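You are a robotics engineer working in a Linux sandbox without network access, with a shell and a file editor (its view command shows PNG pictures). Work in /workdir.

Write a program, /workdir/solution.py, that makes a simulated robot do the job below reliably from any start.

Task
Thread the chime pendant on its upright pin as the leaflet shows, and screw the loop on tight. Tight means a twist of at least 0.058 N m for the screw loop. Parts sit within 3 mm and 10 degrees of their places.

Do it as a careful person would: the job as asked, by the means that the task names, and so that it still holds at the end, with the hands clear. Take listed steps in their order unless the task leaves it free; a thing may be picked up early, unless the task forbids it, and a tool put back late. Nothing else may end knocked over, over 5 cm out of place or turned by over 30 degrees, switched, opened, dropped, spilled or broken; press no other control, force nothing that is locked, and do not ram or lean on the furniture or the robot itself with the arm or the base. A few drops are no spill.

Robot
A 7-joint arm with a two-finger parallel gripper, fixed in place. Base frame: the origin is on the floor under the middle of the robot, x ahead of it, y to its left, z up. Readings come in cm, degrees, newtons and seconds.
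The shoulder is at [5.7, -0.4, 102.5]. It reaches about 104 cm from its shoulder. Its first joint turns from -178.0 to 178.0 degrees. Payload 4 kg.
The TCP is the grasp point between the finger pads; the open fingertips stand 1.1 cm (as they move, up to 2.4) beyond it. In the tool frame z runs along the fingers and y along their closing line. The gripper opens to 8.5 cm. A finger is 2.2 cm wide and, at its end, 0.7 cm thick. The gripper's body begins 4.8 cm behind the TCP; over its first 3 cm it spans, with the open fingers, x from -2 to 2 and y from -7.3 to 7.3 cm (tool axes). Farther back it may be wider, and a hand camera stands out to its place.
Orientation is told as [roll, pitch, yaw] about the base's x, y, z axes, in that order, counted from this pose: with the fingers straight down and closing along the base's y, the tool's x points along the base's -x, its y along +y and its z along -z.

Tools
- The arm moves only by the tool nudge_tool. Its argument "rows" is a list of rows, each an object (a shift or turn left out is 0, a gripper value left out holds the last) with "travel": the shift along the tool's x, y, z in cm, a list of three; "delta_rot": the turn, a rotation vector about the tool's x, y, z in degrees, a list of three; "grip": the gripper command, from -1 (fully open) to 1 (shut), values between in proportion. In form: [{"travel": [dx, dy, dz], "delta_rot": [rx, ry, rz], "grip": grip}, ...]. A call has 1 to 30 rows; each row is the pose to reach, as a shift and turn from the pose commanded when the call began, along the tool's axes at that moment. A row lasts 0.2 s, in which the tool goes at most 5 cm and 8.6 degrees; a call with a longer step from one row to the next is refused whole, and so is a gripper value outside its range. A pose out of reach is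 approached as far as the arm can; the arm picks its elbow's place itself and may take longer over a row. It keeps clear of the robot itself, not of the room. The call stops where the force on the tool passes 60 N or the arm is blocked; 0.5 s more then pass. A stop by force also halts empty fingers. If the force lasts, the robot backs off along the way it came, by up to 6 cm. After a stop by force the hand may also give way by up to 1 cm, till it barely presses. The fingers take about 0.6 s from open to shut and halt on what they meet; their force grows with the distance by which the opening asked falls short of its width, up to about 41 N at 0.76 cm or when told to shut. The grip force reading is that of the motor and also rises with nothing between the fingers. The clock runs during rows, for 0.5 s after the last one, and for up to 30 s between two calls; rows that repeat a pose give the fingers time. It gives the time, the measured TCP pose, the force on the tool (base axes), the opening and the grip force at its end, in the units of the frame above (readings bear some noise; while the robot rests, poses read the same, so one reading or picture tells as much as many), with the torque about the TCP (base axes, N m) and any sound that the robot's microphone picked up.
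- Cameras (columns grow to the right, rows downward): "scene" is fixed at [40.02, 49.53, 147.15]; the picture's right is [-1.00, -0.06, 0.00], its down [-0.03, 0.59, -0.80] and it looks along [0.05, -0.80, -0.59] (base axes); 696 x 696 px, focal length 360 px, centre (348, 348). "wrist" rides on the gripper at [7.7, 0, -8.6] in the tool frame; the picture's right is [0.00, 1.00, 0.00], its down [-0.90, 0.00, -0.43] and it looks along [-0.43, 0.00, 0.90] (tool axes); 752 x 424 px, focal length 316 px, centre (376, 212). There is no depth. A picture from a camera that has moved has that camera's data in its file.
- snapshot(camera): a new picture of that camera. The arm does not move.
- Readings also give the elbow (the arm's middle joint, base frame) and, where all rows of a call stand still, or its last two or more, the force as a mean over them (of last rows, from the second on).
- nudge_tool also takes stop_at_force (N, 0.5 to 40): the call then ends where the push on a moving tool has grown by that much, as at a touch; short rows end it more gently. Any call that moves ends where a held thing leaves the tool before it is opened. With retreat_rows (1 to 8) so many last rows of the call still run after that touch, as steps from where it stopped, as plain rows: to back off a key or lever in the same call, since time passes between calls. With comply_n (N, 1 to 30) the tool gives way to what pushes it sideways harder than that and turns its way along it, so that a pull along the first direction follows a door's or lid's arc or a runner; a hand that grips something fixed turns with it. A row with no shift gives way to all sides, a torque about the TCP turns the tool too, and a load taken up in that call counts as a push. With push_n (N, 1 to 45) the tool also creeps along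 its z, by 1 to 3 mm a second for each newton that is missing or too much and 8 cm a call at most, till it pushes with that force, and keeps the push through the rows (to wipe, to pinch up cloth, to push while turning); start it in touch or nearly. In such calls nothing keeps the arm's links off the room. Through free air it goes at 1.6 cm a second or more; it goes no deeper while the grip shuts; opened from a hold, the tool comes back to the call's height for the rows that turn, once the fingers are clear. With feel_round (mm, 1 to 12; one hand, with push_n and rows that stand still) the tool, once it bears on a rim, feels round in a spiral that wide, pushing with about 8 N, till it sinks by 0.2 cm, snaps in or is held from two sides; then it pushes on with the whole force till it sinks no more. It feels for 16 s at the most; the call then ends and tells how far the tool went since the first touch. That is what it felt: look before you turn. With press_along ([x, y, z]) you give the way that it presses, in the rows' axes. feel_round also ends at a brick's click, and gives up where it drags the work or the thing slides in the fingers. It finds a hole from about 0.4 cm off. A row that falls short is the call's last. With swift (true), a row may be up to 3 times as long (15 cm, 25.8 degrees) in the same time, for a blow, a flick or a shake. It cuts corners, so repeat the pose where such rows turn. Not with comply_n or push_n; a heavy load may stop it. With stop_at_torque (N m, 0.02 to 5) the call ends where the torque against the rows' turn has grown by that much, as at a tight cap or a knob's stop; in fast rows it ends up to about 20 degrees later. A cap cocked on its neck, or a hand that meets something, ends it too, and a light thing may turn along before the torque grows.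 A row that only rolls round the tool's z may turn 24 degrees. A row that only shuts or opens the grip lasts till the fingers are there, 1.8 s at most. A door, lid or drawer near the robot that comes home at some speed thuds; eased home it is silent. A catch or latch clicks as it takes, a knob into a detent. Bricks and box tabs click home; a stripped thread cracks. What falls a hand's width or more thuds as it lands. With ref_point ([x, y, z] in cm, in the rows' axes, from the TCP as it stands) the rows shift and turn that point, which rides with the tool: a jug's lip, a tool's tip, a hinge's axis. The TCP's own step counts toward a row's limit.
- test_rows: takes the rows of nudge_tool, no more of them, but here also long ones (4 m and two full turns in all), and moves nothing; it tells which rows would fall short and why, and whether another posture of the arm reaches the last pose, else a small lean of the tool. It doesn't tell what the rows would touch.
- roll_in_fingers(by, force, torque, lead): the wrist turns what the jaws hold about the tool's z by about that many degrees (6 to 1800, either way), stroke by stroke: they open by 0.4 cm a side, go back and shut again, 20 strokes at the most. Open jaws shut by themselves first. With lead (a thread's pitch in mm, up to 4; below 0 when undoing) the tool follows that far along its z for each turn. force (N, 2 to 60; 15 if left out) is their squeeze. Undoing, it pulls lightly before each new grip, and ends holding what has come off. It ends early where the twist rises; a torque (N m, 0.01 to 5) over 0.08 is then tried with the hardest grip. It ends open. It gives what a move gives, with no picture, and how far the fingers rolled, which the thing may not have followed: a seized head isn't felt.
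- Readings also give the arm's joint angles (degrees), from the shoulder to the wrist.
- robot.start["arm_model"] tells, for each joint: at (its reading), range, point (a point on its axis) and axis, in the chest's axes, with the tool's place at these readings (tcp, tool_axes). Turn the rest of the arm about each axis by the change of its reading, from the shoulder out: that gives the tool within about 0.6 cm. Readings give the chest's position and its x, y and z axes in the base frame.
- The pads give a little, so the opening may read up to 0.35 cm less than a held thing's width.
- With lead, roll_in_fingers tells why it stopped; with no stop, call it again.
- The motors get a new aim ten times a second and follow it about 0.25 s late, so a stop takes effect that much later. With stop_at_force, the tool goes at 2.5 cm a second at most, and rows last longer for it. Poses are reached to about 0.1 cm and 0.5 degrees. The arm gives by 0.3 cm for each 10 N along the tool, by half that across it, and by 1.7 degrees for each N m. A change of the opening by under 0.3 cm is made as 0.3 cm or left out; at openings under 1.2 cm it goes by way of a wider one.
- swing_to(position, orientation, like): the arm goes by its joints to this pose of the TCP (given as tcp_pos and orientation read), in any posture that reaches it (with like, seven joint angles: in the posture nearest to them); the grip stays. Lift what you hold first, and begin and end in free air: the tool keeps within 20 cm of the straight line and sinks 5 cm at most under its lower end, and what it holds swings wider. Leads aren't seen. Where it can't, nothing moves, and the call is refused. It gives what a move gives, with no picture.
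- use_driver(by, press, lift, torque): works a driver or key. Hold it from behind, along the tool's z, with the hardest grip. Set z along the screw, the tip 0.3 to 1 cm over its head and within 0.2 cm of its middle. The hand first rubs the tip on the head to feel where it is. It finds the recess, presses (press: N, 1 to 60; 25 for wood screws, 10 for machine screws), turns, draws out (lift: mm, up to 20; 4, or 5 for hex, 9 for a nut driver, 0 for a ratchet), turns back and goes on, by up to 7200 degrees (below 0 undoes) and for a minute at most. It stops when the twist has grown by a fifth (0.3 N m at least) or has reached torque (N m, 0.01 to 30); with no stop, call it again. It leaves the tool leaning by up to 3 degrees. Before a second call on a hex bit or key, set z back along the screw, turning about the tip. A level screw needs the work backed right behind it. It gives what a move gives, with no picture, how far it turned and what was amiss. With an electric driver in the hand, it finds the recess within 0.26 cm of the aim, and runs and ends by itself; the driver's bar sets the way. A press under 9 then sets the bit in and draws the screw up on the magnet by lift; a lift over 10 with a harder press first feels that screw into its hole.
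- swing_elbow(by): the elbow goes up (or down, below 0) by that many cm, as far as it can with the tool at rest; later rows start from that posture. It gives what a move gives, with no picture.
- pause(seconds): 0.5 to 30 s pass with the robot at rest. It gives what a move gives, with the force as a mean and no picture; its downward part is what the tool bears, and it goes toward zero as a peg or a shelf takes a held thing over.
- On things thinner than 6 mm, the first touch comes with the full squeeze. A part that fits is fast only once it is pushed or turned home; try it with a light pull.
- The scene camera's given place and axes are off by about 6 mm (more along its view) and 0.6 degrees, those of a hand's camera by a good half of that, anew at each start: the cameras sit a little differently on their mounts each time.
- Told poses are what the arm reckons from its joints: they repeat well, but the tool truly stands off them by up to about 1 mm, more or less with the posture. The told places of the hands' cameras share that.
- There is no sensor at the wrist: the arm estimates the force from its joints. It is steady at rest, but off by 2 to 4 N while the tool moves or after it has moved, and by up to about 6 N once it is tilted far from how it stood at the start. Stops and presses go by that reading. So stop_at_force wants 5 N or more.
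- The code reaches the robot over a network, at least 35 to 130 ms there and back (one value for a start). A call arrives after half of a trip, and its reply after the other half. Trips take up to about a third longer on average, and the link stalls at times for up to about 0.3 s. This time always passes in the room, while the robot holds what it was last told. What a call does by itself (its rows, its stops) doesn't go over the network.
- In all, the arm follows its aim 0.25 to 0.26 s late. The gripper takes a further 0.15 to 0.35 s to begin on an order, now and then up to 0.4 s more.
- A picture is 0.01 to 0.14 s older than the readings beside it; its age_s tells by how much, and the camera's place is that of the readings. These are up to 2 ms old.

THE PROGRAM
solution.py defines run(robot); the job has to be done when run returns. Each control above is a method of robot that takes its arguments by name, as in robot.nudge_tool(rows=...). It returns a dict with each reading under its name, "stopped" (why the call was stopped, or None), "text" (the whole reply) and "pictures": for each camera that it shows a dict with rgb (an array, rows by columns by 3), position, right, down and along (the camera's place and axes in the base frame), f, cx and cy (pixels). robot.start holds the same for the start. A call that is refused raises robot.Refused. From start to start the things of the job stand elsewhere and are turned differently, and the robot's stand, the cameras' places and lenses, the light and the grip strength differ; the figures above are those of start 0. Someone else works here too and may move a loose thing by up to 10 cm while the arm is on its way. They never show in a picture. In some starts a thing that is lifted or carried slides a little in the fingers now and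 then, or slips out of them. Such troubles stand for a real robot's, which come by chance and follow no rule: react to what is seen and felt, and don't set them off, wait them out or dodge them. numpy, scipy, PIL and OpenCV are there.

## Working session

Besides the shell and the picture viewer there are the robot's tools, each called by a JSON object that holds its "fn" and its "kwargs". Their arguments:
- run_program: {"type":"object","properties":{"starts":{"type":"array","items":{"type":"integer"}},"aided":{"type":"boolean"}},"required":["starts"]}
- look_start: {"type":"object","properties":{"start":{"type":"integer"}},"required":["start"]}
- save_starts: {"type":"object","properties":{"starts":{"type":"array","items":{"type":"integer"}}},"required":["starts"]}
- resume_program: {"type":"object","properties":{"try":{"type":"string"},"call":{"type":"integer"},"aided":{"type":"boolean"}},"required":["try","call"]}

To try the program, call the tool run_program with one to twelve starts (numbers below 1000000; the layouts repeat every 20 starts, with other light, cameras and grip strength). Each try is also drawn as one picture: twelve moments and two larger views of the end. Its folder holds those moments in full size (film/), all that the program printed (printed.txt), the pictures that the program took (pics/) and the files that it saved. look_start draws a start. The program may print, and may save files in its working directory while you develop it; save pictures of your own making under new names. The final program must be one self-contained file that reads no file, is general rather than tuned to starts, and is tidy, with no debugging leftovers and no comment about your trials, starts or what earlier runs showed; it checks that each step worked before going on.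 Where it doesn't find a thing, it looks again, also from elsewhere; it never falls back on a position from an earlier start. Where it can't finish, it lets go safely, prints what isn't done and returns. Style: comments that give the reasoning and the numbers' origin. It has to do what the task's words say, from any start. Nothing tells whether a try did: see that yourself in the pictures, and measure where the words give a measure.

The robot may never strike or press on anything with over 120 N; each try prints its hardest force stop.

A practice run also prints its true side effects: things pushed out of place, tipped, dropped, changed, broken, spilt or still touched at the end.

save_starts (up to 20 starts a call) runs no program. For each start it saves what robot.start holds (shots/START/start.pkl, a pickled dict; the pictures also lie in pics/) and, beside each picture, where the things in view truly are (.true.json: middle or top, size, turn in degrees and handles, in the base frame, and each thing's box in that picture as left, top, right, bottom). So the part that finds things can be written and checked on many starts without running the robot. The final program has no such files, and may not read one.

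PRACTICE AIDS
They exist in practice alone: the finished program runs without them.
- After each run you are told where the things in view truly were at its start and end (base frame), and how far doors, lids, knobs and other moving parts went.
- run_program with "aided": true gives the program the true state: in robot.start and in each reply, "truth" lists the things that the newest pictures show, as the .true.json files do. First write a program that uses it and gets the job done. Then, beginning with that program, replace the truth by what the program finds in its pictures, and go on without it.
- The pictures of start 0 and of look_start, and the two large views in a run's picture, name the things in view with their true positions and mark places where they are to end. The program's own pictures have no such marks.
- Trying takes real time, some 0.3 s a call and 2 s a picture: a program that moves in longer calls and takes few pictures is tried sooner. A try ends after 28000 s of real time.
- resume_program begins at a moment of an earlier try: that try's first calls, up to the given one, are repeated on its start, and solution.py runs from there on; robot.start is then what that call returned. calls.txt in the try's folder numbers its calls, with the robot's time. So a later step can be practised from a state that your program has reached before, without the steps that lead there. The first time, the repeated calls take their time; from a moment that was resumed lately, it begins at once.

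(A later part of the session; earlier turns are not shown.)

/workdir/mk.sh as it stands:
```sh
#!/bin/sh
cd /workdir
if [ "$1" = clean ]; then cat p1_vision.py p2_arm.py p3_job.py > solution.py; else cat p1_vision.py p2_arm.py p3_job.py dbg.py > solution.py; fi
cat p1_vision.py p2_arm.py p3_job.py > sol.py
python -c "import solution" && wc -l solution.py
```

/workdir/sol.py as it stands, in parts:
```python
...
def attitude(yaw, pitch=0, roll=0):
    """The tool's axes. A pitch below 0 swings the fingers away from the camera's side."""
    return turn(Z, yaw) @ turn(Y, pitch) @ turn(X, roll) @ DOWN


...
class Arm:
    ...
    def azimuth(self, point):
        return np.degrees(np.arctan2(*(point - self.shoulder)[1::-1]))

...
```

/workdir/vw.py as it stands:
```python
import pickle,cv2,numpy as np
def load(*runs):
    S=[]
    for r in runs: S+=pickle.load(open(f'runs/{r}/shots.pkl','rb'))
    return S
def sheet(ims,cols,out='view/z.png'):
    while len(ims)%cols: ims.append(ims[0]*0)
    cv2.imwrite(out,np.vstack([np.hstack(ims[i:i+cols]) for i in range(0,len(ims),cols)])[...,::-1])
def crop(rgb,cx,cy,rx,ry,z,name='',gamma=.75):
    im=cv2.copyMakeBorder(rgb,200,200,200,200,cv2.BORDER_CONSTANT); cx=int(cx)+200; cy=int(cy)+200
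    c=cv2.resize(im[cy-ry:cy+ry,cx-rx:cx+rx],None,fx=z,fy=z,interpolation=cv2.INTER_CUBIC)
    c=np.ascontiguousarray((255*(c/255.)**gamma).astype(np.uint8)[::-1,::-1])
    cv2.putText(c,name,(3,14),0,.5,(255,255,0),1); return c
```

```bash
cd /workdir && cat p2_arm.py && cat dbg.py && cat rec.py && cat tr.py
```

```text
# ------------------------------------------------------------------ the arm

DOWN = np.diag([-1.0, 1.0, -1.0])      # the tool's axes when roll, pitch and yaw read zero
CAMERA = np.array([7.69, 0, -8.605])   # the hand camera in the tool frame
PALM = 4.8                             # the gripper's body begins so far behind the TCP
WRIST, ARM_LENGTH = 30.95, 72.6        # from the arm model: TCP to wrist, and wrist to shoulder at most
TOUCH = 6                              # N; just above the error of the force reading


def attitude(yaw, pitch=0, roll=0):
    """The tool's axes. A pitch below 0 swings the fingers away from the camera's side."""
    return turn(Z, yaw) @ turn(Y, pitch) @ turn(X, roll) @ DOWN


def swing(a, b):
    """The turn from axes a to axes b, as a rotation vector in a."""
    return Rotation.from_matrix(a.T @ b).as_rotvec(degrees=True)


def fingertip(opening):
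    """How far the fingertips stand beyond the TCP: 1.1 when open, more as their links swing in."""
    return 1.1 + np.sqrt(5.715 ** 2 - (opening / 2 - 0.55) ** 2) - 4.356


def grip_command(opening):
    return float(np.clip(1 - 2 * opening / 8.5, -1, 1))


class Arm:
    """Moves to poses in the base frame.

    Rows count from the pose last commanded, which isn't told. `aim` keeps track of it and is
    drawn toward each reading, so that small errors don't add up.
    """

    def __init__(self, robot):
        self.robot = robot
        self.shoulder = np.array(robot.start['chest position']) + 6 * X
        self.note(robot.start)

    def note(self, reply, aim=None, aim_rot=None):
        self.reply, self.position, self.opening = reply, np.array(reply['tcp_pos']), reply['width']
        self.rot = attitude(*reply['orientation'][::-1])
        self.arrived = (aim is not None and not reply['stopped'] and length(self.position - aim) < 0.35
                        and length(swing(aim_rot, self.rot)) < 1.5)
        self.aim, self.aim_rot = self.position, self.rot
        if self.arrived:
            self.aim = aim + 0.4 * (self.position - aim)
            self.aim_rot = aim_rot @ turn(swing(aim_rot, self.rot), 0.4)

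    def azimuth(self, point):
        return np.degrees(np.arctan2(*(point - self.shoulder)[1::-1]))

    def within_reach(self, position, rot):
        """The position, drawn in toward the shoulder if the arm is too short for it."""
        wrist = position - WRIST * rot[:, 2] - self.shoulder
        excess = length(wrist[:2]) - np.sqrt(max(ARM_LENGTH ** 2 - wrist[2] ** 2, 0))
        return position - max(excess, 0) * unit(at_height(wrist, 0))

    def move(self, *positions, rot=None, opening=None, step=3.5, **options):
        """One call along straight lines through some positions; tells whether it got there."""
        rot = self.aim_rot if rot is None else rot
        spin, path = swing(self.aim_rot, rot), [self.aim]
        for position in positions:
            count = np.clip(max(length(position - path[-1]) / step, length(spin) / 7), 1, 28 // len(positions))
            path += list(np.linspace(path[-1], position, int(np.ceil(count)) + 1)[1:])
        rows = []
        for position, share in zip(path[1:], np.linspace(0, 1, len(path))[1:]):
            position = self.within_reach(position, self.aim_rot @ turn(spin, share))
            rows.append({'travel': ((position - self.aim) @ self.aim_rot).tolist(),
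                         'delta_rot': (spin * share).tolist()})
        if opening is not None:
            rows[0]['grip'] = grip_command(opening)
        self.note(self.robot.nudge_tool(rows=rows + rows[-1:] * 2, **options), position, rot)
        if 'left the tool' in (self.reply['stopped'] or ''):
            raise Mishap('it slipped out of the fingers')
        return self.arrived

    def travel(self, position, rot=None, opening=None, step=3.5):
        """A move through free air, which has to arrive."""
        rot = self.aim_rot if rot is None else rot
        if not any(self.move(position, rot=rot, opening=opening, step=step) for _ in range(4)):
            raise Failure('the arm could not get to where it was needed')

    def settle(self, position):
        """Arrive to within 0.4 mm. The joints stick, so each correction comes with a little hop."""
        self.travel(position, step=1.5)
        for _ in range(4):
            if apart(self.position, position) < 0.04:
                break
            goal = at_height(self.aim + 0.7 * (position - self.position), position[2])
            self.move(goal + 0.3 * Z, goal)

    def lower(self, z, step=0.4):
        """Straight down to a height; False if something is in the way.

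        The force reading is noisy, so a touch counts only if it comes again at the same height.
        """
        goal, rot, touched = at_height(self.aim, z), self.aim_rot, np.inf
        for _ in range(4):
            if self.move(goal, rot=rot, step=step, stop_at_force=TOUCH) or self.position[2] < z + 0.1:
                return True
            if self.position[2] > touched - 0.15:
                break
            touched = self.position[2]
            self.move(at_height(goal, touched + 0.3), rot=rot)
        return False

    def rise(self, z):
        if self.position[2] < z:
            self.travel(at_height(self.aim, z))

    def grip(self, opening):
        self.note(self.robot.nudge_tool(rows=[{'grip': grip_command(opening)}]), self.aim, self.aim_rot)

    def twist(self):
        """The torque about the vertical, as a mean over some readings at rest."""
        return np.mean([self.robot.pause(seconds=0.5)['wrist_torque'][2] for _ in range(4)])

    def picture(self):
        return self.robot.snapshot(camera='wrist')['pictures']['wrist']


# ---- development recorder
import pickle as _pk, sys as _sys
_run = run
class _Rec:
    def __init__(s, r): s._r = r; s.start = r.start; s.Refused = r.Refused; s.shots = []; s.last = r.start; s.calls = []
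    def __getattr__(s, n):
        f = getattr(s._r, n)
        def g(**k):
            r = f(**k); fr = _sys._getframe(1); st = []
            while fr and fr.f_code.co_name != 'run': st.append(fr.f_code.co_name); fr = fr.f_back
            where = '<'.join(x for x in st if not x.startswith('<'))
            if n == 'snapshot':
                s.shots.append(dict(name=where, step=getattr(JOB[0], 'done', None) if JOB else None, pic={a: b for a, b in r['pictures']['wrist'].items() if a != 'rgb'}, truth=r.get('truth'), last={a: b for a, b in s.last.items() if a not in ('pictures', 'truth')}, call=len(s.calls) + 1))
            else:
                s.last = r
                if r.get('stopped'): print('  stop', len(s.calls) + 1, where, r['tcp_pos'], r['force'], r['width'], r['stopped'][:60])
            s.calls.append((n, where, k, {a: b for a, b in r.items() if a != 'pictures'}))
            return r
        return g
JOB = []
_init = Job.__init__
def _i(self, robot): JOB.append(self); _init(self, robot)
Job.__init__ = _i
_move = Arm.move
def _m(self, *p, **k):
    ok = _move(self, *p, **k)
    if not ok and not self.reply['stopped']: print('  short', len(self.robot.calls), np.round(p[-1], 1), self.position, self.reply['orientation'], self.reply['joint angles'])
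    return ok
Arm.move = _m
def run(robot):
    np.set_printoptions(suppress=True, linewidth=200, precision=2)
    rec = _Rec(robot)
    try: _run(rec)
    finally:
        j = JOB[0]
        _pk.dump(dict(shots=rec.shots, calls=rec.calls, mount=getattr(j, 'mount', None), drift=getattr(j, 'drift', None), board=(lambda b: b and (b.centre, b.yaw, b.balance))(getattr(j, 'board', None))), open('rec.pkl', 'wb'))
import pickle,glob,cv2,numpy as np
from vw import sheet
np.set_printoptions(suppress=True,linewidth=220,precision=2)
def load(run):
    R=pickle.load(open(f'runs/{run}/rec.pkl','rb'))
    F=sorted(glob.glob(f'runs/{run}/pics/*wrist.png'),key=lambda f:int(f.split('/')[-1].split('_')[0]))[1:]
    F=F[len(F)-len(R['shots']):]
    for s,f in zip(R['shots'],F): s['pic']['rgb']=np.ascontiguousarray(cv2.imread(f)[...,::-1]); s['file']=f
    return R
def truth_pin(R):
    for s in R['shots']:
        for t in s['truth'] or []:
            if t['name']=='bead board': return np.array(t['centre'][:2])
def face(v,P,half,n=300,gamma=.7):
    d=(P-v.eye)/np.linalg.norm(P-v.eye); a=v.rot[:,0]-d*(d@v.rot[:,0]) if abs(d[2])>.985 else np.cross([0,0,1],d); a=-a/np.linalg.norm(a); b=np.cross(d,a)
    g=(np.arange(n)+.5)/n*2*half-half; Q=P+g[None,:,None]*a+g[:,None,None]*b
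    uv=v.pixel(Q).astype(np.float32); im=cv2.remap(v.rgb,uv[...,0],uv[...,1],cv2.INTER_CUBIC)
    im=(255*np.clip(im/max(np.percentile(im,99.5),1),0,1)**gamma).astype(np.uint8)
    def to(px):
        X=v.ray(px); X=v.eye+X*(((P-v.eye)@d)/(X@d))[...,None]-P
        return (np.stack([X@a,X@b],-1)+half)/(2*half)*n-.5
    return np.ascontiguousarray(im),to
def dots(im,uv,col=(0,255,0),r=1):
    for p in uv: cv2.circle(im,tuple(int(round(x*16)) for x in p),r*16,col,-1,cv2.LINE_AA,4)
def label(im,t): cv2.putText(im,t,(3,13),0,.45,(255,255,0),1); return im
import pickle,sys,numpy as np
from sol import attitude
np.set_printoptions(suppress=True,linewidth=220,precision=2)
R=pickle.load(open(f'runs/{sys.argv[1]}/rec.pkl','rb')); name=sys.argv[2]; a,b=map(int,sys.argv[3:5])
last=None
for i,(n,where,k,r) in enumerate(R['calls'],1):
    if n!='snapshot': last=r
    if not a<=i<=b: continue
    T=[t for t in r.get('truth') or [] if name in t['name']]
    p=np.array(last['tcp_pos']); Rm=attitude(*last['orientation'][::-1]); s=''
    if T:
        t=min(T,key=lambda t:np.linalg.norm(t['centre']-p)); s=f"{t['centre']} t{t['tilt']} y{t['yaw']} hand{(t['centre']-p)@Rm}"
    w=where.replace('move<_m<','').split('<')
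    print(i,n[:4],'<'.join(w[:2]),*([round(r['t'],1),p,last['orientation'][2],'w',last['width'],round(last['grip_force']),last['force'][2],'STOP' if r['stopped'] else ''] if n!='snapshot' else []),s)
```

```bash
cd /workdir && cat p3_job.py
```

```text
# ------------------------------------------------------------------ the job

SIGHT = turn(Y, -12) @ Z    # in the tool frame: the middle of the picture rows above the fingers
CRUISE = 15.5               # TCP height over the felt at which fingers and load clear the pin
TIGHT = 0.058               # N m, as the task asks

# Views of the board: the place along it, then yaw, pitch and roll. Turns reveal the camera's
# sideways error, tilts the one along the tool.
SURVEY = [(-13, 20, 0, 0), (-12, 35, -10, -22), (0, 25, 0, 0), (0, 25, -20, 0), (10, 30, -12, 20),
          (10, 35, 0, 0), (8, 80, 0, 0), (0, 90, -10, -15), (-6, 135, 0, 0)]
CLOSE_UP = [(0, 30, 0, 0), (0, 40, -18, -18), (0, 35, -18, 20), (0, 100, -12, -12)]


class Job:
    def __init__(self, robot):
        self.robot, self.arm = robot, Arm(robot)
        self.board = self.pin = None
        self.mount, self.drift = np.zeros(6), np.zeros(3)
        self.loose = []       # the parts still to be threaded, where they were last seen
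        self.rests = []       # where they stood at first: posts and bars remain there
        self.done = 0         # steps of the leaflet that are finished
        self.held = None      # the part in the fingers, as it stood when they closed
        self.hang = 0         # how far its bottom is below the TCP

    # ---- looking

    def view(self, picture=None):
        return View(picture or self.arm.picture(), self.mount, self.drift, self.board.balance)

    def tour(self, centre, distance, stations):
        """Takes the camera to each station in turn."""
        arm, board = self.arm, self.board
        arm.rise(board.z + CRUISE)
        for along, yaw, pitch, roll in stations:
            target = centre + turn(Z, board.yaw) @ Y * along
            rot = attitude(max(board.yaw + yaw, arm.azimuth(target) + 15), pitch, roll)
            position = target - rot @ (CAMERA + distance * SIGHT)
            arm.move(at_height(position, max(position[2], board.z + CRUISE)), rot=rot, opening=8.5)
            yield arm.picture()

    def seek_board(self):
        """Looks down in front of the robot, then to either side, till the whole board shows."""
        arm = self.arm
        high = arm.shoulder[2] + 18
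        arm.rise(high)
        # In this posture the elbow is up, and the wrist can turn from a yaw of 10 to over 200.
        arm.note(self.robot.swing_to(position=[42, 0, high], orientation=[0, 0, 25],
                                     like=[0, 10, 0, 80, 0, 90, -155]))
        for azimuth, pitch in ((0, -5), (-20, -15), (0, -25), (15, -8), (35, -15), (-40, -8), (-65, -15), (60, -15)):
            arm.move(at_height(arm.shoulder + turn(Z, azimuth) @ X * 35, high), rot=attitude(azimuth + 18, pitch))
            self.board = find_board(View(arm.picture()))
            if self.board:
                return
        raise Failure('the bead board was not found')

    def prepare(self):
        """Calibrates the hand camera and finds the pin and the parts."""
        self.seek_board()
        arm, pictures, axes, offsets = self.arm, [], [], []
        for distance in (27, 25, 30):
            for picture in self.tour(self.board.centre, distance, SURVEY):
                pictures.append(picture)
                axes.append(np.c_[arm.rot, X, Y])
                offsets.append(picture['position'] - arm.position)
            # The camera's told place is the TCP, plus a vector in the tool, plus a level drift.
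            self.drift[:2] = np.linalg.lstsq(np.vstack(axes), np.hstack(offsets), rcond=None)[0][3:]
            self.mount = calibrate(pictures)
            views = [self.view(picture) for picture in pictures]
            self.pin = find_pin(views, self.board)
            if self.pin:
                break
        else:
            raise Failure('the pin was not found')
        self.board.centre[2] = self.pin.centre[2] - PIN_TOP
        self.loose = find_parts([kind for kind, _, _ in LEAFLET], views, self.board, [self.pin])
        self.rests = list(self.loose)
        # The parts stand on posts of one height, so together they tell the felt's height best.
        self.board.centre[2] = np.median([self.board.z] + [p.bottom - POST_TOP for p in self.loose])
        self.pin.centre[2] = self.board.z + PIN_TOP
        log('board', self.board, 'pin', self.pin.centre, round(self.pin.score, 2), 'mount', self.mount, self.drift, len(self.loose))

    def search(self, kind, near):
        """Finds a missing part: close to where it was, else anywhere on and around the board."""
        def look(centre, distance, stations):
            views = [self.view(p) for p in self.tour(at_height(centre, self.board.z), distance, stations)]
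            return find_parts([kind], views, self.board, self.loose + [self.pin], fallen=True)

        found = [] if near is None else look(near, 24, CLOSE_UP)
        for distance in (27, 38):
            if not found or near is None or apart(found[0].centre, near) > 5:
                found = found or look(self.board.centre, distance, SURVEY)
                if found:
                    near = found[0].centre
                    found = look(near, 24, CLOSE_UP)
        if not found:
            raise Failure(f'a {kind.name} was not found')
        log('found', kind.name, found[0].centre, round(found[0].tilt), round(found[0].score, 2))
        self.loose.insert(0, found[0])

    # ---- picking up and putting down

    def grip_yaw(self, part):
        """A yaw at which the hand clears the pin and the fingers the other parts.

        Near 25 if that will do: the wrist allows it, and the fingers miss the bars under band and cap.
        """
        def clearance(yaw):
            def gap(thing, middle, half):
                return (np.abs(((thing.centre - part.centre) @ turn(Z, yaw))[:2] - middle) - half).max()

            body, camera = gap(self.pin, (0, 0), (4.5, 7.5)), gap(self.pin, (-7.7, 0), (2.5, 5.5))
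            fingers = [gap(p, (0, 0), (1.2, part.kind.width / 2 + 1.8)) - p.kind.width / 2
                       for p in self.loose + self.rests if apart(p.centre, part.centre) > part.kind.width / 2]
            return min(body, camera, *fingers, 0.3)

        least = max(self.board.yaw + 25, self.arm.azimuth(part.centre) + 10)
        return max(least + np.arange(0, 180, 10), key=clearance)

    def pick(self, part):
        """Grips a part from above; returns the view of it in the closed fingers."""
        arm, kind, felt = self.arm, part.kind, self.board.z
        upright = part.tilt < 7
        if upright:    # it stands on a post or on the felt, and those heights are known best
            level = min((felt, felt + POST_TOP), key=lambda z: abs(z - part.point(0)[2]))
            if abs(level - part.point(0)[2]) < 0.55:
                part = replace(part, centre=at_height(part.centre, level + kind.height / 2),
                               rot=turn(Z, np.degrees(np.arctan2(part.rot[1, 0], part.rot[0, 0]))))
        ground = felt if self.board.margin(part.centre) > -kind.width / 2 - 1.5 else part.bottom
        z = max(part.bottom + kind.toe * upright, ground + 0.12) + fingertip(kind.width)
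        arm.rise(felt + CRUISE)
        arm.travel(at_height(part.centre, felt + CRUISE), attitude(self.grip_yaw(part)), kind.width + 1.2)
        arm.travel(at_height(part.centre, z + 3.5))
        view = self.view()
        seen = fit(part, [view], (X, Y), 0.5)
        log('hover', kind.name[-12:], (seen.centre - part.centre)[:2], round(seen.score, 2), end=' ')
        if seen.score < CLEAR or apart(seen.centre, part.centre) > 0.3:
            raise Mishap('it is not where it was')
        arm.travel(at_height(seen.centre, z + kind.height + 0.3))
        if not arm.lower(z):
            raise Mishap('something is in the way of the fingers')
        self.held, self.hang = seen, arm.position[2] - seen.bottom
        arm.grip(kind.width - 0.3)    # 14 to 20 N
        if not self.holding():
            raise Mishap('the fingers closed on nothing')
        view = self.view()
        jaws = arm.rot[:, 1]    # they have pushed it to their middle
        self.held = replace(seen, centre=seen.centre + jaws * (jaws @ (arm.position - seen.centre)))
        if kind is not LOOP:    # which mirrors the fingers and so loses its outline
            self.held = fit(self.held, [view], (X, Y), 0.3)
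        log('grip', ((self.held.centre - arm.position) @ arm.rot)[:2], round(self.held.score, 2), arm.opening, round(arm.reply['grip_force']), end=' ')
        return view

    def holding(self):
        return self.held is not None and self.arm.opening > self.held.kind.width - 0.2

    def carry(self, position, rot):
        """Eases the held part off whatever it is on, and takes it over the pin's height to a pose."""
        arm, cruise = self.arm, self.board.z + CRUISE
        if arm.position[2] < cruise:
            arm.travel(arm.aim + 1.2 * Z, step=0.5)
        arm.rise(cruise)
        arm.travel(at_height(position, max(position[2], cruise)), rot)
        if position[2] < cruise:
            arm.travel(position)
        if not self.holding():
            raise Mishap('it slipped out of the fingers')

    def release(self):
        arm = self.arm
        if self.held:
            arm.grip(self.held.kind.width + 0.6)
        self.held = None
        arm.rise(self.board.z + CRUISE)

    def free_spot(self):
        """The point of the felt with the most room around it for the hand."""
        points = grid(self.board.centre, 24, 0.5).reshape(-1, 3)
        room = [apart(points, p.centre) - p.kind.width / 2 for p in self.loose + self.rests]
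        room += [apart(points, self.pin.centre) - 6, self.board.margin(points)]
        return points[np.min(room, axis=0).argmax()]

    def put_down(self):
        """Stands the held part on the felt; returns where."""
        spot = self.free_spot()
        z = self.board.z + max(self.hang + 0.05, fingertip(self.held.kind.width) + 0.12)
        self.carry(at_height(spot, z + 1.5), attitude(self.grip_yaw(replace(self.held, centre=spot))))
        self.arm.lower(z, step=0.2)
        self.release()
        return spot

    # ---- threading

    def check_grip(self, gripped, view):
        across, along = slide(self.held, gripped, view)
        log(f'slide {across:.2f} {along:.1f}', end=' ')
        if abs(across) > 0.11 or abs(along) > 0.5:
            raise Mishap('it moved in the fingers')

    def thread(self, gripped, depth):
        """Brings the held part's hole over the pin's tip and sinks it so far onto it."""
        arm, kind, top = self.arm, self.held.kind, self.pin.centre[2]
        # High enough that the camera sees the tip past the part's near edge; along the
        # board, so that only felt lies behind both.
        share = kind.width / 2 / CAMERA[0]
        clearance = (share * (self.hang - CAMERA[2]) + 0.4) / (1 - share)
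        self.carry(at_height(self.pin.centre, top + self.hang + clearance), attitude(self.board.yaw + 90))
        view = self.view()
        self.check_grip(gripped, view)
        tip = fit(self.pin, [view], (X, Y), 0.3)
        log('tip', (tip.centre - self.pin.centre)[:2], round(tip.score, 2), end=' ')
        if tip.score < CLEAR:
            tip = self.pin
        hole = gripped.carried(self.held, view).point(kind.mouth)
        level = arm.position + tip.centre - hole    # the TCP when hole and tip meet
        arm.settle(level + 0.3 * Z)
        if not arm.lower(level[2] - depth, step=0.15):
            raise Mishap('it met the tip of the pin')
        self.check_grip(gripped, self.view())
        return level

    def seated(self, kind, foot):
        """Whether a part of this kind is seen on the pin with its foot at that height."""
        place = Part(kind, at_height(self.pin.centre, self.board.z + foot + kind.height / 2), np.eye(3))
        view = self.view()
        seen = fit(place, [view], (Z,), 1.0)
        log('seat', round(seen.centre[2] - place.centre[2], 2), round(seen.score, 2), has_colour(seen, [view]))
        return True

    def slide_down(self, foot, gap):
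        """Takes the part down the pin till it is home, or till the pin's tip nears the palm."""
        self.arm.lower(max(self.board.z + foot + gap + self.hang, self.pin.centre[2] - PALM + 0.4), step=0.5)
        self.release()

    def screw(self, axis, foot):
        """Runs the loop down its thread, then tightens it till the twist is measured to be enough."""
        arm, yaw = self.arm, self.board.yaw + 90
        home = self.board.z + foot + self.hang
        for _ in range(8):
            arm.note(self.robot.roll_in_fingers(by=720, force=15, torque=0.07, lead=0.7))
            stopped = 'rose' in arm.reply['text']
            log('\nroll', arm.position - at_height(axis, home), arm.reply['orientation'], stopped, arm.reply['t'], end=' ')
            position = at_height(axis, max(arm.position[2], home))
            arm.travel(position, attitude(yaw), LOOP.width + 1)
            self.view()
            if stopped or position[2] < home + 0.05:
                for _ in range(4):
                    arm.travel(position, attitude(yaw + 45))
                    arm.grip(0)
                    arm.move(position, rot=attitude(yaw))
                    twist, joints, force = arm.twist(), arm.reply['joint angles'], arm.reply['grip_force']
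                    arm.grip(LOOP.width + 1)
                    twist -= arm.twist()
                    log(f'twist {twist:.3f}', round(np.abs(np.subtract(joints, arm.reply['joint angles'])).max(), 1), force, end='; ')
                    self.view()
                if twist > 0.05:
                    self.release()
                    return
        raise Failure('the loop did not come tight')

    def add(self, kind, foot, gap):
        """One step of the leaflet, begun anew after any mishap."""
        near = None
        for _ in range(8):
            needed = sum(k is kind for k, _, _ in LEAFLET[self.done:])
            if sum(p.kind is kind for p in self.loose) < needed:
                self.search(kind, near)
            part = next(p for p in self.loose if p.kind is kind)
            self.loose.remove(part)
            try:
                gripped = self.pick(part)
                if part.tilt >= 7:
                    raise Mishap('it does not stand straight')
                if kind is LOOP:
                    self.screw(self.thread(gripped, 0.3), foot)
                else:
                    self.thread(gripped, 0.5)
                    self.slide_down(foot, gap)
                if self.seated(kind, foot):
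                    return
                raise Mishap('it is not seen in its place')
            except Mishap as mishap:
                print(f'Step {self.done + 1}, {kind.name}: {mishap}.')
                near = self.recover()
        raise Failure(f'the {kind.name} could not be brought to its place')

    def recover(self):
        """Empties the hand; returns where the part is likely to be."""
        if self.holding():
            try:
                return self.put_down()
            except Mishap:
                pass
        near = self.arm.position
        self.release()
        return near


def log(*a, **k):
    print(*a, **k)


def run(robot):
    job = Job(robot)
    try:
        job.prepare()
        for step in LEAFLET:
            job.add(*step)
            job.done += 1
        print('The pendant is threaded and its loop is tight.')
    except (Failure, robot.Refused) as failure:
        print(f'Stopped: {failure}. Not done:', ', '.join(kind.name for kind, _, _ in LEAFLET[job.done:]))
```

```bash
cd /workdir && python - <<'E'
s=open('p3_job.py').read()
a=s.index("# Views of the board"); b=s.index("class Job")
s=s[:a]+'''# Views of the board: the place along it, then yaw (from the line to the robot), pitch and roll.
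# Turns reveal the camera's sideways error, tilts the one along the tool.
SURVEY = [(-16, 35, 0, 0), (-15, 55, -10, -20), (-10, 30, -20, 0), (0, 25, 0, 0), (6, 25, -20, 0),
          (16, 25, -12, 18), (17, 25, -5, 0), (15, 70, 0, 0), (0, 90, -10, -15), (-12, 135, 0, 0)]
CLOSE_UP = [(0, 30, 0, 0), (0, 65, -12, -18), (0, 30, -18, 18), (0, 120, 0, -15)]


'''+s[b:]
s=s.replace("rot = attitude(max(board.yaw + yaw, arm.azimuth(target) + 15), pitch, roll)","rot = attitude(arm.azimuth(target) + yaw, pitch, roll)")
s=s.replace("least = max(self.board.yaw + 25, self.arm.azimuth(part.centre) + 10)","least = max(self.board.yaw + 25, self.arm.azimuth(part.centre) + 20)")
s=s.replace("if abs(across) > 0.11 or abs(along) > 0.5:","if abs(across) > 0.3:")
open('p3_job.py','w').write(s)
E
./mk.sh; ls runs | tail -5
```

```text
971 solution.py
015_start7
015_start8
015_start9
016_start3
016_start8
```

View /workdir/start0/pics/000_scene.png

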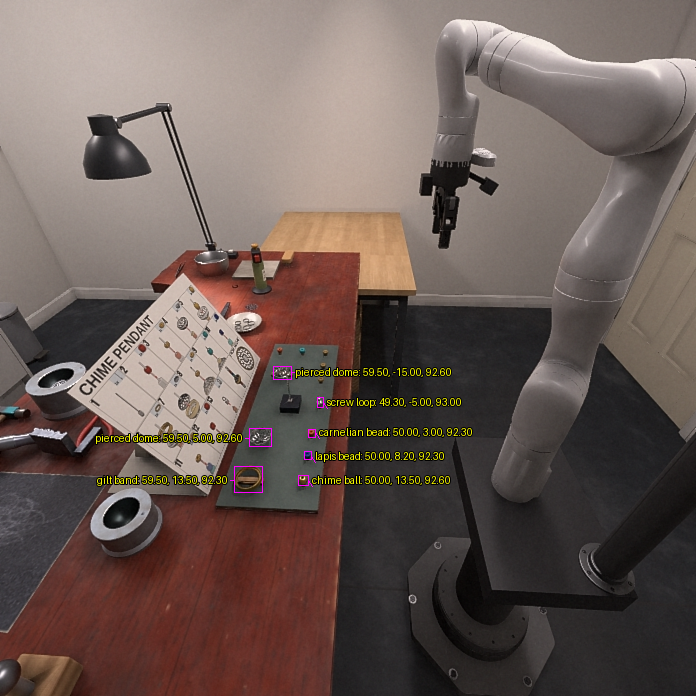

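{"fn": "run_program", "kwargs": {"starts": [1,2,4,5], "aided": true}}

```text
start 1: the program ran to its end; ended at 799 s after 431 calls; force stops 0; side effects: none; picture: runs/017_start1/film.png
truly, at the start (base frame, cm): fluted spacer middle [50.0, -8.0, 92.1], turned -90.0 degrees; pierced dome middle [59.5, 10.0, 92.6], turned -90.0 degrees; chime ball middle [50.0, 18.5, 92.6], turned -90.0 degrees; gilt band middle [59.5, 18.5, 92.3], turned -90.0 degrees; pierced dome middle [59.5, -10.0, 92.6], turned -90.0 degrees; fluted spacer middle [50.0, -13.2, 92.1], turned -90.0 degrees; turquoise bead middle [55.9, -18.5, 92.4], turned -90.0 degrees; fluted spacer middle [50.0, -18.5, 92.1], turned -90.0 degrees; carnelian bead middle [61.7, -18.5, 92.3], turned -90.0 degrees; screw loop middle [49.3, 0.0, 93.0], turned -90.0 degrees; pendant pin middle [55.5, 0.0, 96.8], turned -90.0 degrees
truly, at the end (base frame, cm): carnelian bead middle [55.5, -0.1, 93.6], turned -33.0 degrees; fluted spacer middle [55.4, 0.0, 94.3], turned -26.0 degrees; pierced dome middle [55.5, 0.0, 95.3], turned -32.0 degrees; chime ball middle [55.5, 0.0, 95.7], turned -43.0 degrees; gilt band middle [55.5, 0.0, 96.2], turned -40.0 degrees; pierced dome middle [55.5, 0.0, 97.0], turned -26.0 degrees; fluted spacer middle [55.5, 0.0, 98.0], turned -22.0 degrees; turquoise bead middle [55.5, 0.0, 98.8], turned -30.0 degrees; lapis bead middle [55.5, 0.0, 99.7], turned -44.0 degrees; fluted spacer middle [55.5, 0.0, 100.4], turned -50.0 degrees; carnelian bead middle [55.5, 0.0, 101.1], turned -42.0 degrees; screw loop middle [55.5, 0.0, 102.7], turned -97.0 degrees; bead board middle [55.5, 0.0, 91.4], turned -90.0 degrees; pendant leaflet middle [74.5, 0.8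, 102.0], turned -90.0 degrees; binding wire spool middle [76.0, -22.5, 92.5], turned -90.0 degrees; medium doming die middle [76.0, 27.0, 92.6], turned -90.0 degrees
ian bead [-0.    0.01] 1.76 grip [ 0.01 -0.  ] 1.45 1.27 17 slide 0.00 0.0 tip [ 0.02 -0.01] 1.12 slide 0.00 0.0 seat 0.04 1.6 True
hover luted spacer [-0.01 -0.02] 1.79 grip [ 0.01 -0.03] 1.53 1.4 19 slide -0.04 0.0 tip [ 0.04 -0.01] 1.18 slide 0.00 0.0 seat 0.14 1.28 True
hover d dome (cup) [ 0.   -0.01] 1.58 grip [0.01 0.  ] 1.23 4.08 18 slide 0.00 0.0 tip [ 0.04 -0.03] 1.14 slide 0.04 -0.2 seat 0.11 1.49 True
hover chime ball [ 0.   -0.01] 1.71 grip [ 0.04 -0.12] 1.07 1.56 18 slide 0.00 0.0 tip [0.01 0.  ] 1.2 slide 0.00 0.0 seat 0.18 1.33 True
hover gilt band [-0.   -0.01] 2.45 grip [0.04 0.02] 2.19 4.51 17 slide 0.00 0.0 tip [ 0.07 -0.01] 1.24 slide 0.00 0.0 seat 0.18 2.31 True
hover d dome (cap) [0. 0.] 1.53 grip [0.07 0.01] 1.14 4.08 18 slide 0.00 0.0 tip [ 0.05 -0.  ] 1.18 slide 0.00 0.0 seat 0.07 1.0 True
hover luted spacer [ 0.01 -0.  ] 1.78 grip [-0.05  0.02] 1.54 1.4 19 slide -0.04 0.0 tip [0.03 0.03] 1.27 slide 0.00 0.0 seat 0.19 1.15 True
hover rquoise bead [ 0.03 -0.  ] 1.78 grip [-0.05  0.02] 1.42 1.48 16 slide 0.00 0.0 tip [0.04 0.02] 1.12 slide 0.00 0.0 seat -0.04 1.58 True
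hover lapis bead [ 0.01 -0.01] 1.84 grip [ 0.06 -0.01] 1.58 1.27 17 slide 0.00 0.0 tip [ 0.03 -0.01] 1.31 slide 0.00 0.0 seat -0.03 1.3 True
hover luted spacer [0.   0.01] 1.77 grip [-0.02 -0.01] 1.57 1.4 18 slide -0.04 0.0 tip [0.03 0.04] 1.37 slide 0.00 0.0 seat -0.21 1.15 True
hover rnelian bead [-0.01  0.03] 1.73 grip [-0.05 -0.02] 1.55 1.27 18 slide 0.00 0.0 tip [ 0.03 -0.02] 1.21 slide 0.00 0.0 seat -0.01 1.41 True
hover screw loop [-0.03 -0.  ] 1.56 grip [0.01 0.  ] 1.56 1.27 17 slide 0.00 0.0 tip [ 0.03 -0.01] 1.43 slide 0.00 0.0 
roll [ 0.04 -0.08  0.14] [0.3, -0.9, 89.6] False 445.2 
roll [-0.04  0.07  0.11] [-0.1, -0.4, 89.8] False 504.1 
roll [-0.02  0.02 -0.12] [-0.1, -0.4, 89.8] False 564.7 twist -0.077 0.3 30.8; twist 0.060 0.1 30.6; twist 0.060 0.1 30.9; twist 0.000 0.5 31.1;   stop 319 screw<add [55.49, 0.01, 104.31] [0.5, -1.4, -0.3] 1.99 the twist at the wrist rose to the torque asked for

roll [-0. -0.  0.] [-0.2, -0.1, 83.3] True 644.3 twist -0.062 0.5 30.3; twist 0.062 0.1 31.0; twist -0.043 0.3 30.8; twist -0.035 0.1 30.7;   stop 374 screw<add [55.52, -0.03, 104.37] [-0.9, -0.3, 0.0] 1.96 the twist at the wrist rose to the torque asked for

roll [ 0.03 -0.04  0.06] [0.0, 0.0, 82.2] True 727.1 twist 0.057 0.1 30.9; twist 0.063 0.0 30.3; twist 0.080 0.1 30.8; twist 0.070 0.1 31.1; seat 0.14 0.86 True
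The pendant is threaded and its loop is tight.

start 2: the program ran to its end; ended at 629 s after 327 calls; force stops 0; side effects: none; picture: runs/017_start2/film.png
truly, at the start (base frame, cm): fluted spacer middle [55.0, -8.0, 92.1], turned -90.0 degrees; pierced dome middle [64.5, 10.0, 92.6], turned -90.0 degrees; chime ball middle [55.0, 18.5, 92.6], turned -90.0 degrees; gilt band middle [64.5, 18.5, 92.3], turned -90.0 degrees; pierced dome middle [64.5, -10.0, 92.6], turned -90.0 degrees; fluted spacer middle [55.0, -13.2, 92.1], turned -90.0 degrees; turquoise bead middle [60.9, -18.5, 92.4], turned -90.0 degrees; lapis bead middle [55.0, 13.2, 92.3], turned -90.0 degrees; fluted spacer middle [55.0, -18.5, 92.1], turned -90.0 degrees
truly, at the end (base frame, cm): carnelian bead middle [60.5, 0.0, 93.6], turned -40.0 degrees; fluted spacer middle [60.4, 0.0, 94.3], turned -31.0 degrees; pierced dome middle [60.5, -0.1, 95.3], turned -31.0 degrees; chime ball middle [60.5, 0.0, 95.7], turned -38.0 degrees; gilt band middle [60.6, 0.0, 96.2], turned -40.0 degrees; pierced dome middle [60.6, 0.0, 97.0], turned -26.0 degrees; fluted spacer middle [60.6, 0.0, 98.0], turned -26.0 degrees; turquoise bead middle [60.5, 0.0, 98.8], turned -28.0 degrees; lapis bead middle [60.6, 0.0, 99.7], turned -40.0 degrees; fluted spacer middle [60.6, 0.0, 100.4], turned -33.0 degrees; carnelian bead middle [60.5, 0.0, 101.1], turned -43.0 degrees; screw loop middle [60.5, 0.0, 102.7], turned -72.0 degrees; bead board middle [60.5, 0.0, 91.4], turned -90.0 degrees; pendant leaflet middle [79.5, 1.4, 102.0], turned -90.0 degrees; binding wire spool middle [81.0, -22.5, 92.5], turned -90.0 degrees; silver ring middle [79.3, -31.3, 90.6], turned -90.0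 degrees
board Board(centre=array([60.59,  0.34, 90.9 ]), yaw=0.1207723617553711, balance=array([0.95, 0.97, 1.  ])) pin [ 60.57   0.   102.3 ] 1.07 mount [-0.15 -0.33  0.42 -0.28 -0.36  0.07] [0.07 0.   0.  ] 12
hover rnelian bead [-0.    0.02] 1.76 grip [0.03 0.04] 1.39 1.29 19 slide 0.00 0.0 tip [-0.04 -0.03] 1.24 slide 0.00 0.0 seat -0.23 1.61 True
hover luted spacer [-0.02 -0.01] 1.73 grip [-0.02  0.02] 1.47 1.4 17 slide 0.00 0.0 tip [-0.02 -0.14] 1.26 slide 0.00 0.0 seat -0.1 1.21 True
hover d dome (cup) [0.   0.02] 1.57 grip [0.09 0.01] 1.28 4.09 17 slide 0.00 0.0 tip [-0.   -0.18] 1.31 slide 0.00 0.0 seat -0.35 1.13 True
hover chime ball [-0.05 -0.  ] 1.73 grip [ 0.01 -0.1 ] 1.02 1.57 18 slide 0.00 0.0 tip [ 0.01 -0.16] 1.21 slide 0.00 0.0 seat -0.32 1.44 True
hover gilt band [-0.03  0.05] 2.42 grip [0.07 0.01] 2.18 4.51 18 slide 0.00 0.0 tip [-0.02 -0.11] 1.27 slide 0.00 0.0 seat -0.16 2.28 True
hover d dome (cap) [-0.02  0.03] 1.59 grip [ 0.02 -0.  ] 1.12 4.09 18 slide 0.00 0.0 tip [-0.03 -0.04] 1.3 slide 0.00 0.0 seat -0.14 1.23 True
hover luted spacer [-0.01 -0.02] 1.77 grip [ 0.05 -0.02] 1.51 1.4 16 slide 0.00 0.0 tip [-0.03 -0.02] 1.12 slide 0.00 0.0 seat -0.12 1.08 True
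hover rquoise bead [0.03 0.  ] 1.78 grip [ 0.07 -0.02] 1.35 1.48 18 slide -0.02 0.8 tip [-0.03 -0.05] 1.19 slide -0.02 0.6 seat -0.15 1.57 True
hover lapis bead [-0.    0.02] 1.8 grip [ 0.04 -0.03] 1.42 1.29 19 slide -0.06 0.4 tip [ 0.   -0.04] 1.25 slide -0.06 0.4 seat -0.03 1.36 True
hover luted spacer [-0. -0.] 1.74 grip [0.01 0.05] 1.48 1.4 16 slide 0.00 0.0 tip [-0.01 -0.03] 1.19 slide 0.00 0.0 seat -0.23 1.14 True
hover rnelian bead [0.01 0.02] 1.75 grip [ 0.01 -0.01] 1.56 1.29 19 slide 0.00 0.0 tip [-0.02 -0.03] 1.24 slide 0.00 0.0 seat -0.18 1.38 True
hover screw loop [-0.02  0.02] 1.88 grip [ 0. -0.] 1.88 1.29 17 slide 0.00 0.0 tip [-0.03 -0.09] 1.41 slide 0.00 0.0 
roll [-0.05  0.16  0.2 ] [-0.7, -0.4, 90.0] False 440.9 
roll [-0.    0.15  0.07] [0.5, -0.4, 89.8] False 499.8 
roll [-0.07  0.13 -0.16] [-0.2, -0.1, 89.8] False 558.8 twist 0.057 0.1 25.7; twist 0.035 0.0 26.0; twist 0.118 0.1 25.8; twist 0.112 0.7 26.1; seat 0.0 0.78 True
The pendant is threaded and its loop is tight.

start 4: the program ran to its end; ended at 750 s after 428 calls; force stops 0; side effects: none; picture: runs/017_start4/film.png
truly, at the start (base frame, cm): carnelian bead middle [45.0, 13.0, 92.3], turned -90.0 degrees; fluted spacer middle [45.0, -3.0, 92.1], turned -90.0 degrees; pierced dome middle [54.5, 15.0, 92.6], turned -90.0 degrees; chime ball middle [45.0, 23.5, 92.6], turned -90.0 degrees; gilt band middle [54.5, 23.5, 92.3], turned -90.0 degrees; pierced dome middle [54.5, -5.0, 92.6], turned -90.0 degrees; fluted spacer middle [45.0, -8.2, 92.1], turned -90.0 degrees; turquoise bead middle [50.9, -13.5, 92.4], turned -90.0 degrees; fluted spacer middle [45.0, -13.5, 92.1], turned -90.0 degrees; carnelian bead middle [56.7, -13.5, 92.3], turned -90.0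 degrees; screw loop middle [44.3, 5.0, 93.0], turned -90.0 degrees; pendant pin middle [50.5, 5.0, 96.8], turned -90.0 degrees; silver ring middle [68.5, -28.7, 90.6], turned -90.0 degrees; silver ring middle [69.3, -26.3, 90.6], turned -90.0 degrees; binding wire spool middle [71.0, -17.5, 92.5], turned -90.0 degrees; bead board middle [50.5, 5.0, 91.4], turned -90.0 degrees
truly, at the end (base frame, cm): fluted spacer middle [50.6, 5.0, 100.4], turned -41.0 degrees; pierced dome middle [50.5, 5.0, 95.3], turned -58.0 degrees; chime ball middle [50.5, 5.0, 95.7], turned -58.0 degrees; gilt band middle [50.6, 5.0, 96.2], turned -48.0 degrees; pierced dome middle [50.6, 5.0, 97.0], turned -25.0 degrees; fluted spacer middle [50.5, 5.0, 98.0], turned -29.0 degrees; turquoise bead middle [50.5, 5.0, 98.8], turned -32.0 degrees; lapis bead middle [50.6, 5.0, 99.7], turned -55.0 degrees; fluted spacer middle [50.5, 5.0, 94.3], turned -28.0 degrees; carnelian bead middle [50.6, 5.0, 101.1], turned -43.0 degrees; screw loop middle [50.5, 5.0, 102.7], turned -109.0 degrees; bead board middle [50.5, 5.0, 91.4], turned -90.0 degrees; pendant leaflet middle [69.5, 5.8, 102.0], turned -90.0 degrees; medium doming die middle [71.0, 32.0, 92.6], turned -90.0 degrees; chain-nose pliers handle middle [88.6, 10.5, 90.4], turned to 0.0 degrees (shut 0.0, open 28.0); blued steel bar middle [88.6, 15.8, 90.7], turned 89.0 degrees
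truly, parts that move: chain-nose pliers handle turns from 0 (shut) to 28 (open) degrees: 0 at the start, 0 to 0 on the way, 0 at the end
 -0.07] 1.57 1.4 17 slide -0.02 0.4 tip [-0.01 -0.  ] 1.16 slide 0.00 0.0 seat -0.03 1.31 True
hover d dome (cup) [0. 0.] 1.53 grip [-0.02 -0.02] 1.04 4.08 17 slide 0.00 0.0 tip [ 0.03 -0.02] 1.26 slide 0.00 0.0 seat 0.04 1.29 True
hover chime ball [-0.01  0.01] 1.6 grip [-0.05  0.06] 0.94 1.56 18 slide 0.00 0.0 tip [ 0.03 -0.  ] 1.36 slide 0.00 0.0 seat 0.13 1.38 True
hover gilt band [-0.02 -0.04] 2.34 grip [-0.   -0.05] 2.08 4.52 17 slide 0.00 0.0 tip [ 0.03 -0.02] 1.1 slide 0.00 0.0 seat 0.04 2.17 True
hover d dome (cap) [0.02 0.02] 1.62 grip [ 0.01 -0.05] 1.11 4.08 18 slide 0.00 0.0 tip [ 0.03 -0.04] 1.02 slide 0.00 0.0 seat -0.08 0.83 True
hover luted spacer [ 0.   -0.01] 1.68 grip [-0.02 -0.06] 1.54 1.4 18 slide -0.04 0.2 tip [ 0.05 -0.02] 1.24 slide -0.02 0.6 seat -0.11 1.18 True
hover rquoise bead [ 0.04 -0.  ] 1.69 grip [-0.06 -0.06] 1.35 1.48 19 slide -0.02 0.4 tip [ 0.04 -0.01] 1.2 slide -0.02 0.4 seat 0.01 1.46 True
hover lapis bead [0.01 0.02] 1.71 grip [ 0.01 -0.05] 1.53 1.27 15 slide 0.00 0.4 tip [ 0.03 -0.03] 1.27 slide 0.00 0.0 seat 0.01 1.23 True
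hover luted spacer [-0.06 -0.01] 1.69 grip [-0.01 -0.01] 1.56 1.4 18 slide -0.04 0.0 tip [ 0.02 -0.  ] 1.15 slide 0.00 0.4 seat -0.28 1.11 True
hover rnelian bead [0.05 0.04] 1.68 grip [ 0.03 -0.07] 1.45 1.27 20 slide -0.02 0.4 tip [ 0.04 -0.05] 1.19 slide -0.02 0.4 seat 0.08 1.34 True
hover screw loop [-0.05 -0.03] 0.99 grip [0.06 0.  ] 0.99 1.27 20 slide 0.00 0.0 tip [ 0.06 -0.03] 1.35 slide 0.00 0.0 
roll [-0.18 -0.03  0.33] [-0.4, -0.4, 89.4] False 398.3 
roll [-0.3  -0.01  0.19] [-0.8, -0.4, 89.7] False 457.4 
roll [-0.19  0.01  0.06] [-0.3, 0.0, 89.5] False 516.7   stop 261 screw<add [50.51, 4.98, 104.24] [-1.0, 0.5, 1.1] 2.0 the twist at the wrist rose to the torque asked for

roll [-0.09 -0.    0.05] [0.0, 0.3, 65.4] True 530.4 twist 0.050 0.1 37.3; twist 0.048 0.1 38.1; twist 0.043 0.1 37.7; twist 0.050 0.0 37.2;   stop 316 screw<add [50.57, 4.99, 104.28] [-2.9, 1.3, 1.5] 1.95 the twist at the wrist rose to the torque asked for

roll [-0.03  0.01  0.09] [0.2, 0.1, 82.9] True 607.2 twist 0.040 0.2 37.8; twist 0.050 0.1 37.5; twist 0.045 0.0 38.0; twist 0.045 0.0 37.8;   stop 371 screw<add [50.55, 5.02, 104.3] [-0.3, 0.8, 1.4] 2.03 the twist at the wrist rose to the torque asked for

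roll [-0.05  0.04  0.11] [-0.1, 0.2, 81.8] True 683.5 twist 0.045 0.1 37.8; twist 0.050 0.1 37.7; twist 0.068 0.0 37.5; twist 0.057 0.0 37.8; seat 0.04 0.79 True
The pendant is threaded and its loop is tight.

start 5: the program ran to its end; ended at 1011 s after 594 calls; force stops 0; side effects: none; picture: runs/017_start5/film.png
truly, at the start (base frame, cm): carnelian bead middle [50.0, 13.0, 92.3], turned -90.0 degrees; fluted spacer middle [50.0, -3.0, 92.1], turned -90.0 degrees; pierced dome middle [59.5, 15.0, 92.6], turned -90.0 degrees; chime ball middle [50.0, 23.5, 92.6], turned -90.0 degrees; gilt band middle [59.5, 23.5, 92.3], turned -90.0 degrees; pierced dome middle [59.5, -5.0, 92.6], turned -90.0 degrees; fluted spacer middle [50.0, -8.2, 92.1], turned -90.0 degrees; turquoise bead middle [55.9, -13.5, 92.4], turned -90.0 degrees; lapis bead middle [50.0, 18.2, 92.3], turned -90.0 degrees; fluted spacer middle [50.0, -13.5, 92.1], turned -90.0 degrees; carnelian bead middle [61.7, -13.5, 92.3], turned -90.0 degrees; screw loop middle [49.3, 5.0, 93.0], turned -90.0 degrees; pendant pin middle [55.5, 5.0, 96.8], turned -90.0 degrees; bead board middle [55.5, 5.0, 91.4], turned -90.0 degrees; silver ring middle [73.5, -28.7, 90.6], turned -90.0 degrees; silver ring middle [74.3, -26.3, 90.6], turned -90.0 degrees
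truly, at the end (base frame, cm): carnelian bead middle [55.5, 5.0, 93.6], turned -31.0 degrees; fluted spacer middle [55.5, 5.0, 94.3], turned -29.0 degrees; pierced dome middle [55.5, 5.0, 95.3], turned -57.0 degrees; chime ball middle [55.5, 5.0, 95.7], turned -57.0 degrees; gilt band middle [55.6, 4.9, 96.2], turned -45.0 degrees; pierced dome middle [55.5, 4.9, 97.0], turned -26.0 degrees; fluted spacer middle [55.5, 5.0, 100.4], turned -43.0 degrees; turquoise bead middle [55.5, 5.0, 98.8], turned -34.0 degrees; lapis bead middle [55.5, 4.9, 99.7], turned -55.0 degrees; fluted spacer middle [55.5, 5.0, 98.0], turned -29.0 degrees; carnelian bead middle [55.5, 5.0, 101.1], turned -48.0 degrees; screw loop middle [55.5, 5.0, 102.7], turned -96.0 degrees; bead board middle [55.5, 5.0, 91.4], turned -90.0 degrees; pendant leaflet middle [74.5, 5.8, 102.0], turned -90.0 degrees; medium doming die middle [76.0, 32.0, 92.6], turned -90.0 degrees; chain-nose pliers handle middle [93.6, 10.5, 90.4], turned to 0.0 degrees (shut 0.0, open 28.0)
truly, parts that move: chain-nose pliers handle turns from 0 (shut) to 28 (open) degrees: 0 at the start, 0 to 0 on the way, 0 at the end
 0.00 0.0 tip [ 0.08 -0.01] 1.2 slide 0.00 0.0 seat -0.12 1.07 True
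hover luted spacer [-0.01  0.02] 1.83 grip [-0.07  0.03] 1.39 1.41 19 slide 0.00 0.0 tip [ 0.05 -0.02] 1.2 slide 0.00 0.0 seat -0.07 1.1 True
hover rquoise bead [0.03 0.03] 1.84 grip [-0.01 -0.03] 1.45 1.47 5 slide -0.02 0.4 tip [-0.    0.01] 1.04 slide -0.02 0.4 seat 0.02 1.5 True
hover lapis bead [0.04 0.03] 1.84 grip [-0.03 -0.02] 1.66 1.28 4 slide -0.02 0.4 tip [ 0.06 -0.  ] 1.13 slide 0.00 0.0 seat 0.02 1.29 True
hover luted spacer [0.01 0.02] 1.75 grip [-0.01  0.01] 1.48 1.41 4 slide -0.04 0.0 tip [0.03 0.02] 1.1 slide 0.00 0.0 seat -0.24 1.16 True
hover rnelian bead [0.04 0.05] 1.76 grip [0.   0.03] 1.67 1.28 6 slide 0.00 0.0 tip [ 0.02 -0.01] 1.14 slide 0.00 0.0 seat 0.05 1.18 True
hover screw loop [0.05 0.1 ] 1.68 grip [ 0.01 -0.  ] 1.68 1.28 4 slide 0.00 0.0 tip [ 0.   -0.01] 1.4 slide 0.00 0.0 
roll [-0.03 -0.04  0.21] [0.5, -0.1, 90.2] False 443.6 
roll [-0.08  0.09  0.05] [-0.3, -0.3, 89.5] False 503.3 
roll [-0.02  0.04 -0.18] [0.0, 0.2, 90.5] False 562.2 twist 0.038 0.5 19.6; twist 0.022 0.1 19.9; twist 0.027 0.4 19.3; twist 0.032 0.1 19.5;   stop 320 screw<add [55.59, 4.97, 104.29] [1.0, 0.3, -1.4] 2.08 the twist at the wrist rose to the torque asked for

roll [-0.01 -0.    0.02] [-0.2, -0.3, 62.1] True 639.3 twist 0.030 0.0 19.9; twist 0.043 0.0 20.1; twist 0.038 0.1 19.1; twist 0.028 0.0 19.3;   stop 375 screw<add [55.58, 4.92, 104.29] [0.3, 0.9, -0.1] 1.99 the twist at the wrist rose to the torque asked for

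roll [-0.02 -0.05  0.02] [0.0, -0.2, 81.9] True 716.6 twist 0.048 0.0 20.7; twist -0.048 0.5 20.5; twist 0.042 0.1 19.8; twist 0.038 0.5 19.9;   stop 430 screw<add [55.6, 4.95, 104.27] [2.0, 0.5, -1.9] 1.99 the twist at the wrist rose to the torque asked for

roll [-0.   -0.02  0.  ] [-0.4, -0.3, 80.2] True 793.0 twist 0.050 0.0 20.1; twist 0.043 0.1 19.7; twist 0.042 0.0 19.7; twist 0.042 0.5 19.4;   stop 485 screw<add [55.6, 4.92, 104.29] [3.7, -1.6, -0.6] 1.99 the twist at the wrist rose to the torque asked for

roll [-0.   -0.05  0.02] [0.0, 0.1, 77.1] True 869.4 twist 0.045 0.1 19.8; twist 0.035 0.1 20.1; twist 0.030 0.1 19.6; twist 0.045 0.1 19.9;   stop 540 screw<add [55.61, 4.92, 104.29] [0.0, 0.5, -1.1] 1.99 the twist at the wrist rose to the torque asked for

roll [ 0.01 -0.05  0.02] [-0.4, 0.0, 77.3] True 946.2 twist 0.038 0.0 19.8; twist 0.047 0.1 19.7; twist 0.048 0.0 19.5; twist 0.047 0.0 19.8; Stopped: the loop did not come tight. Not done: screw loop
```

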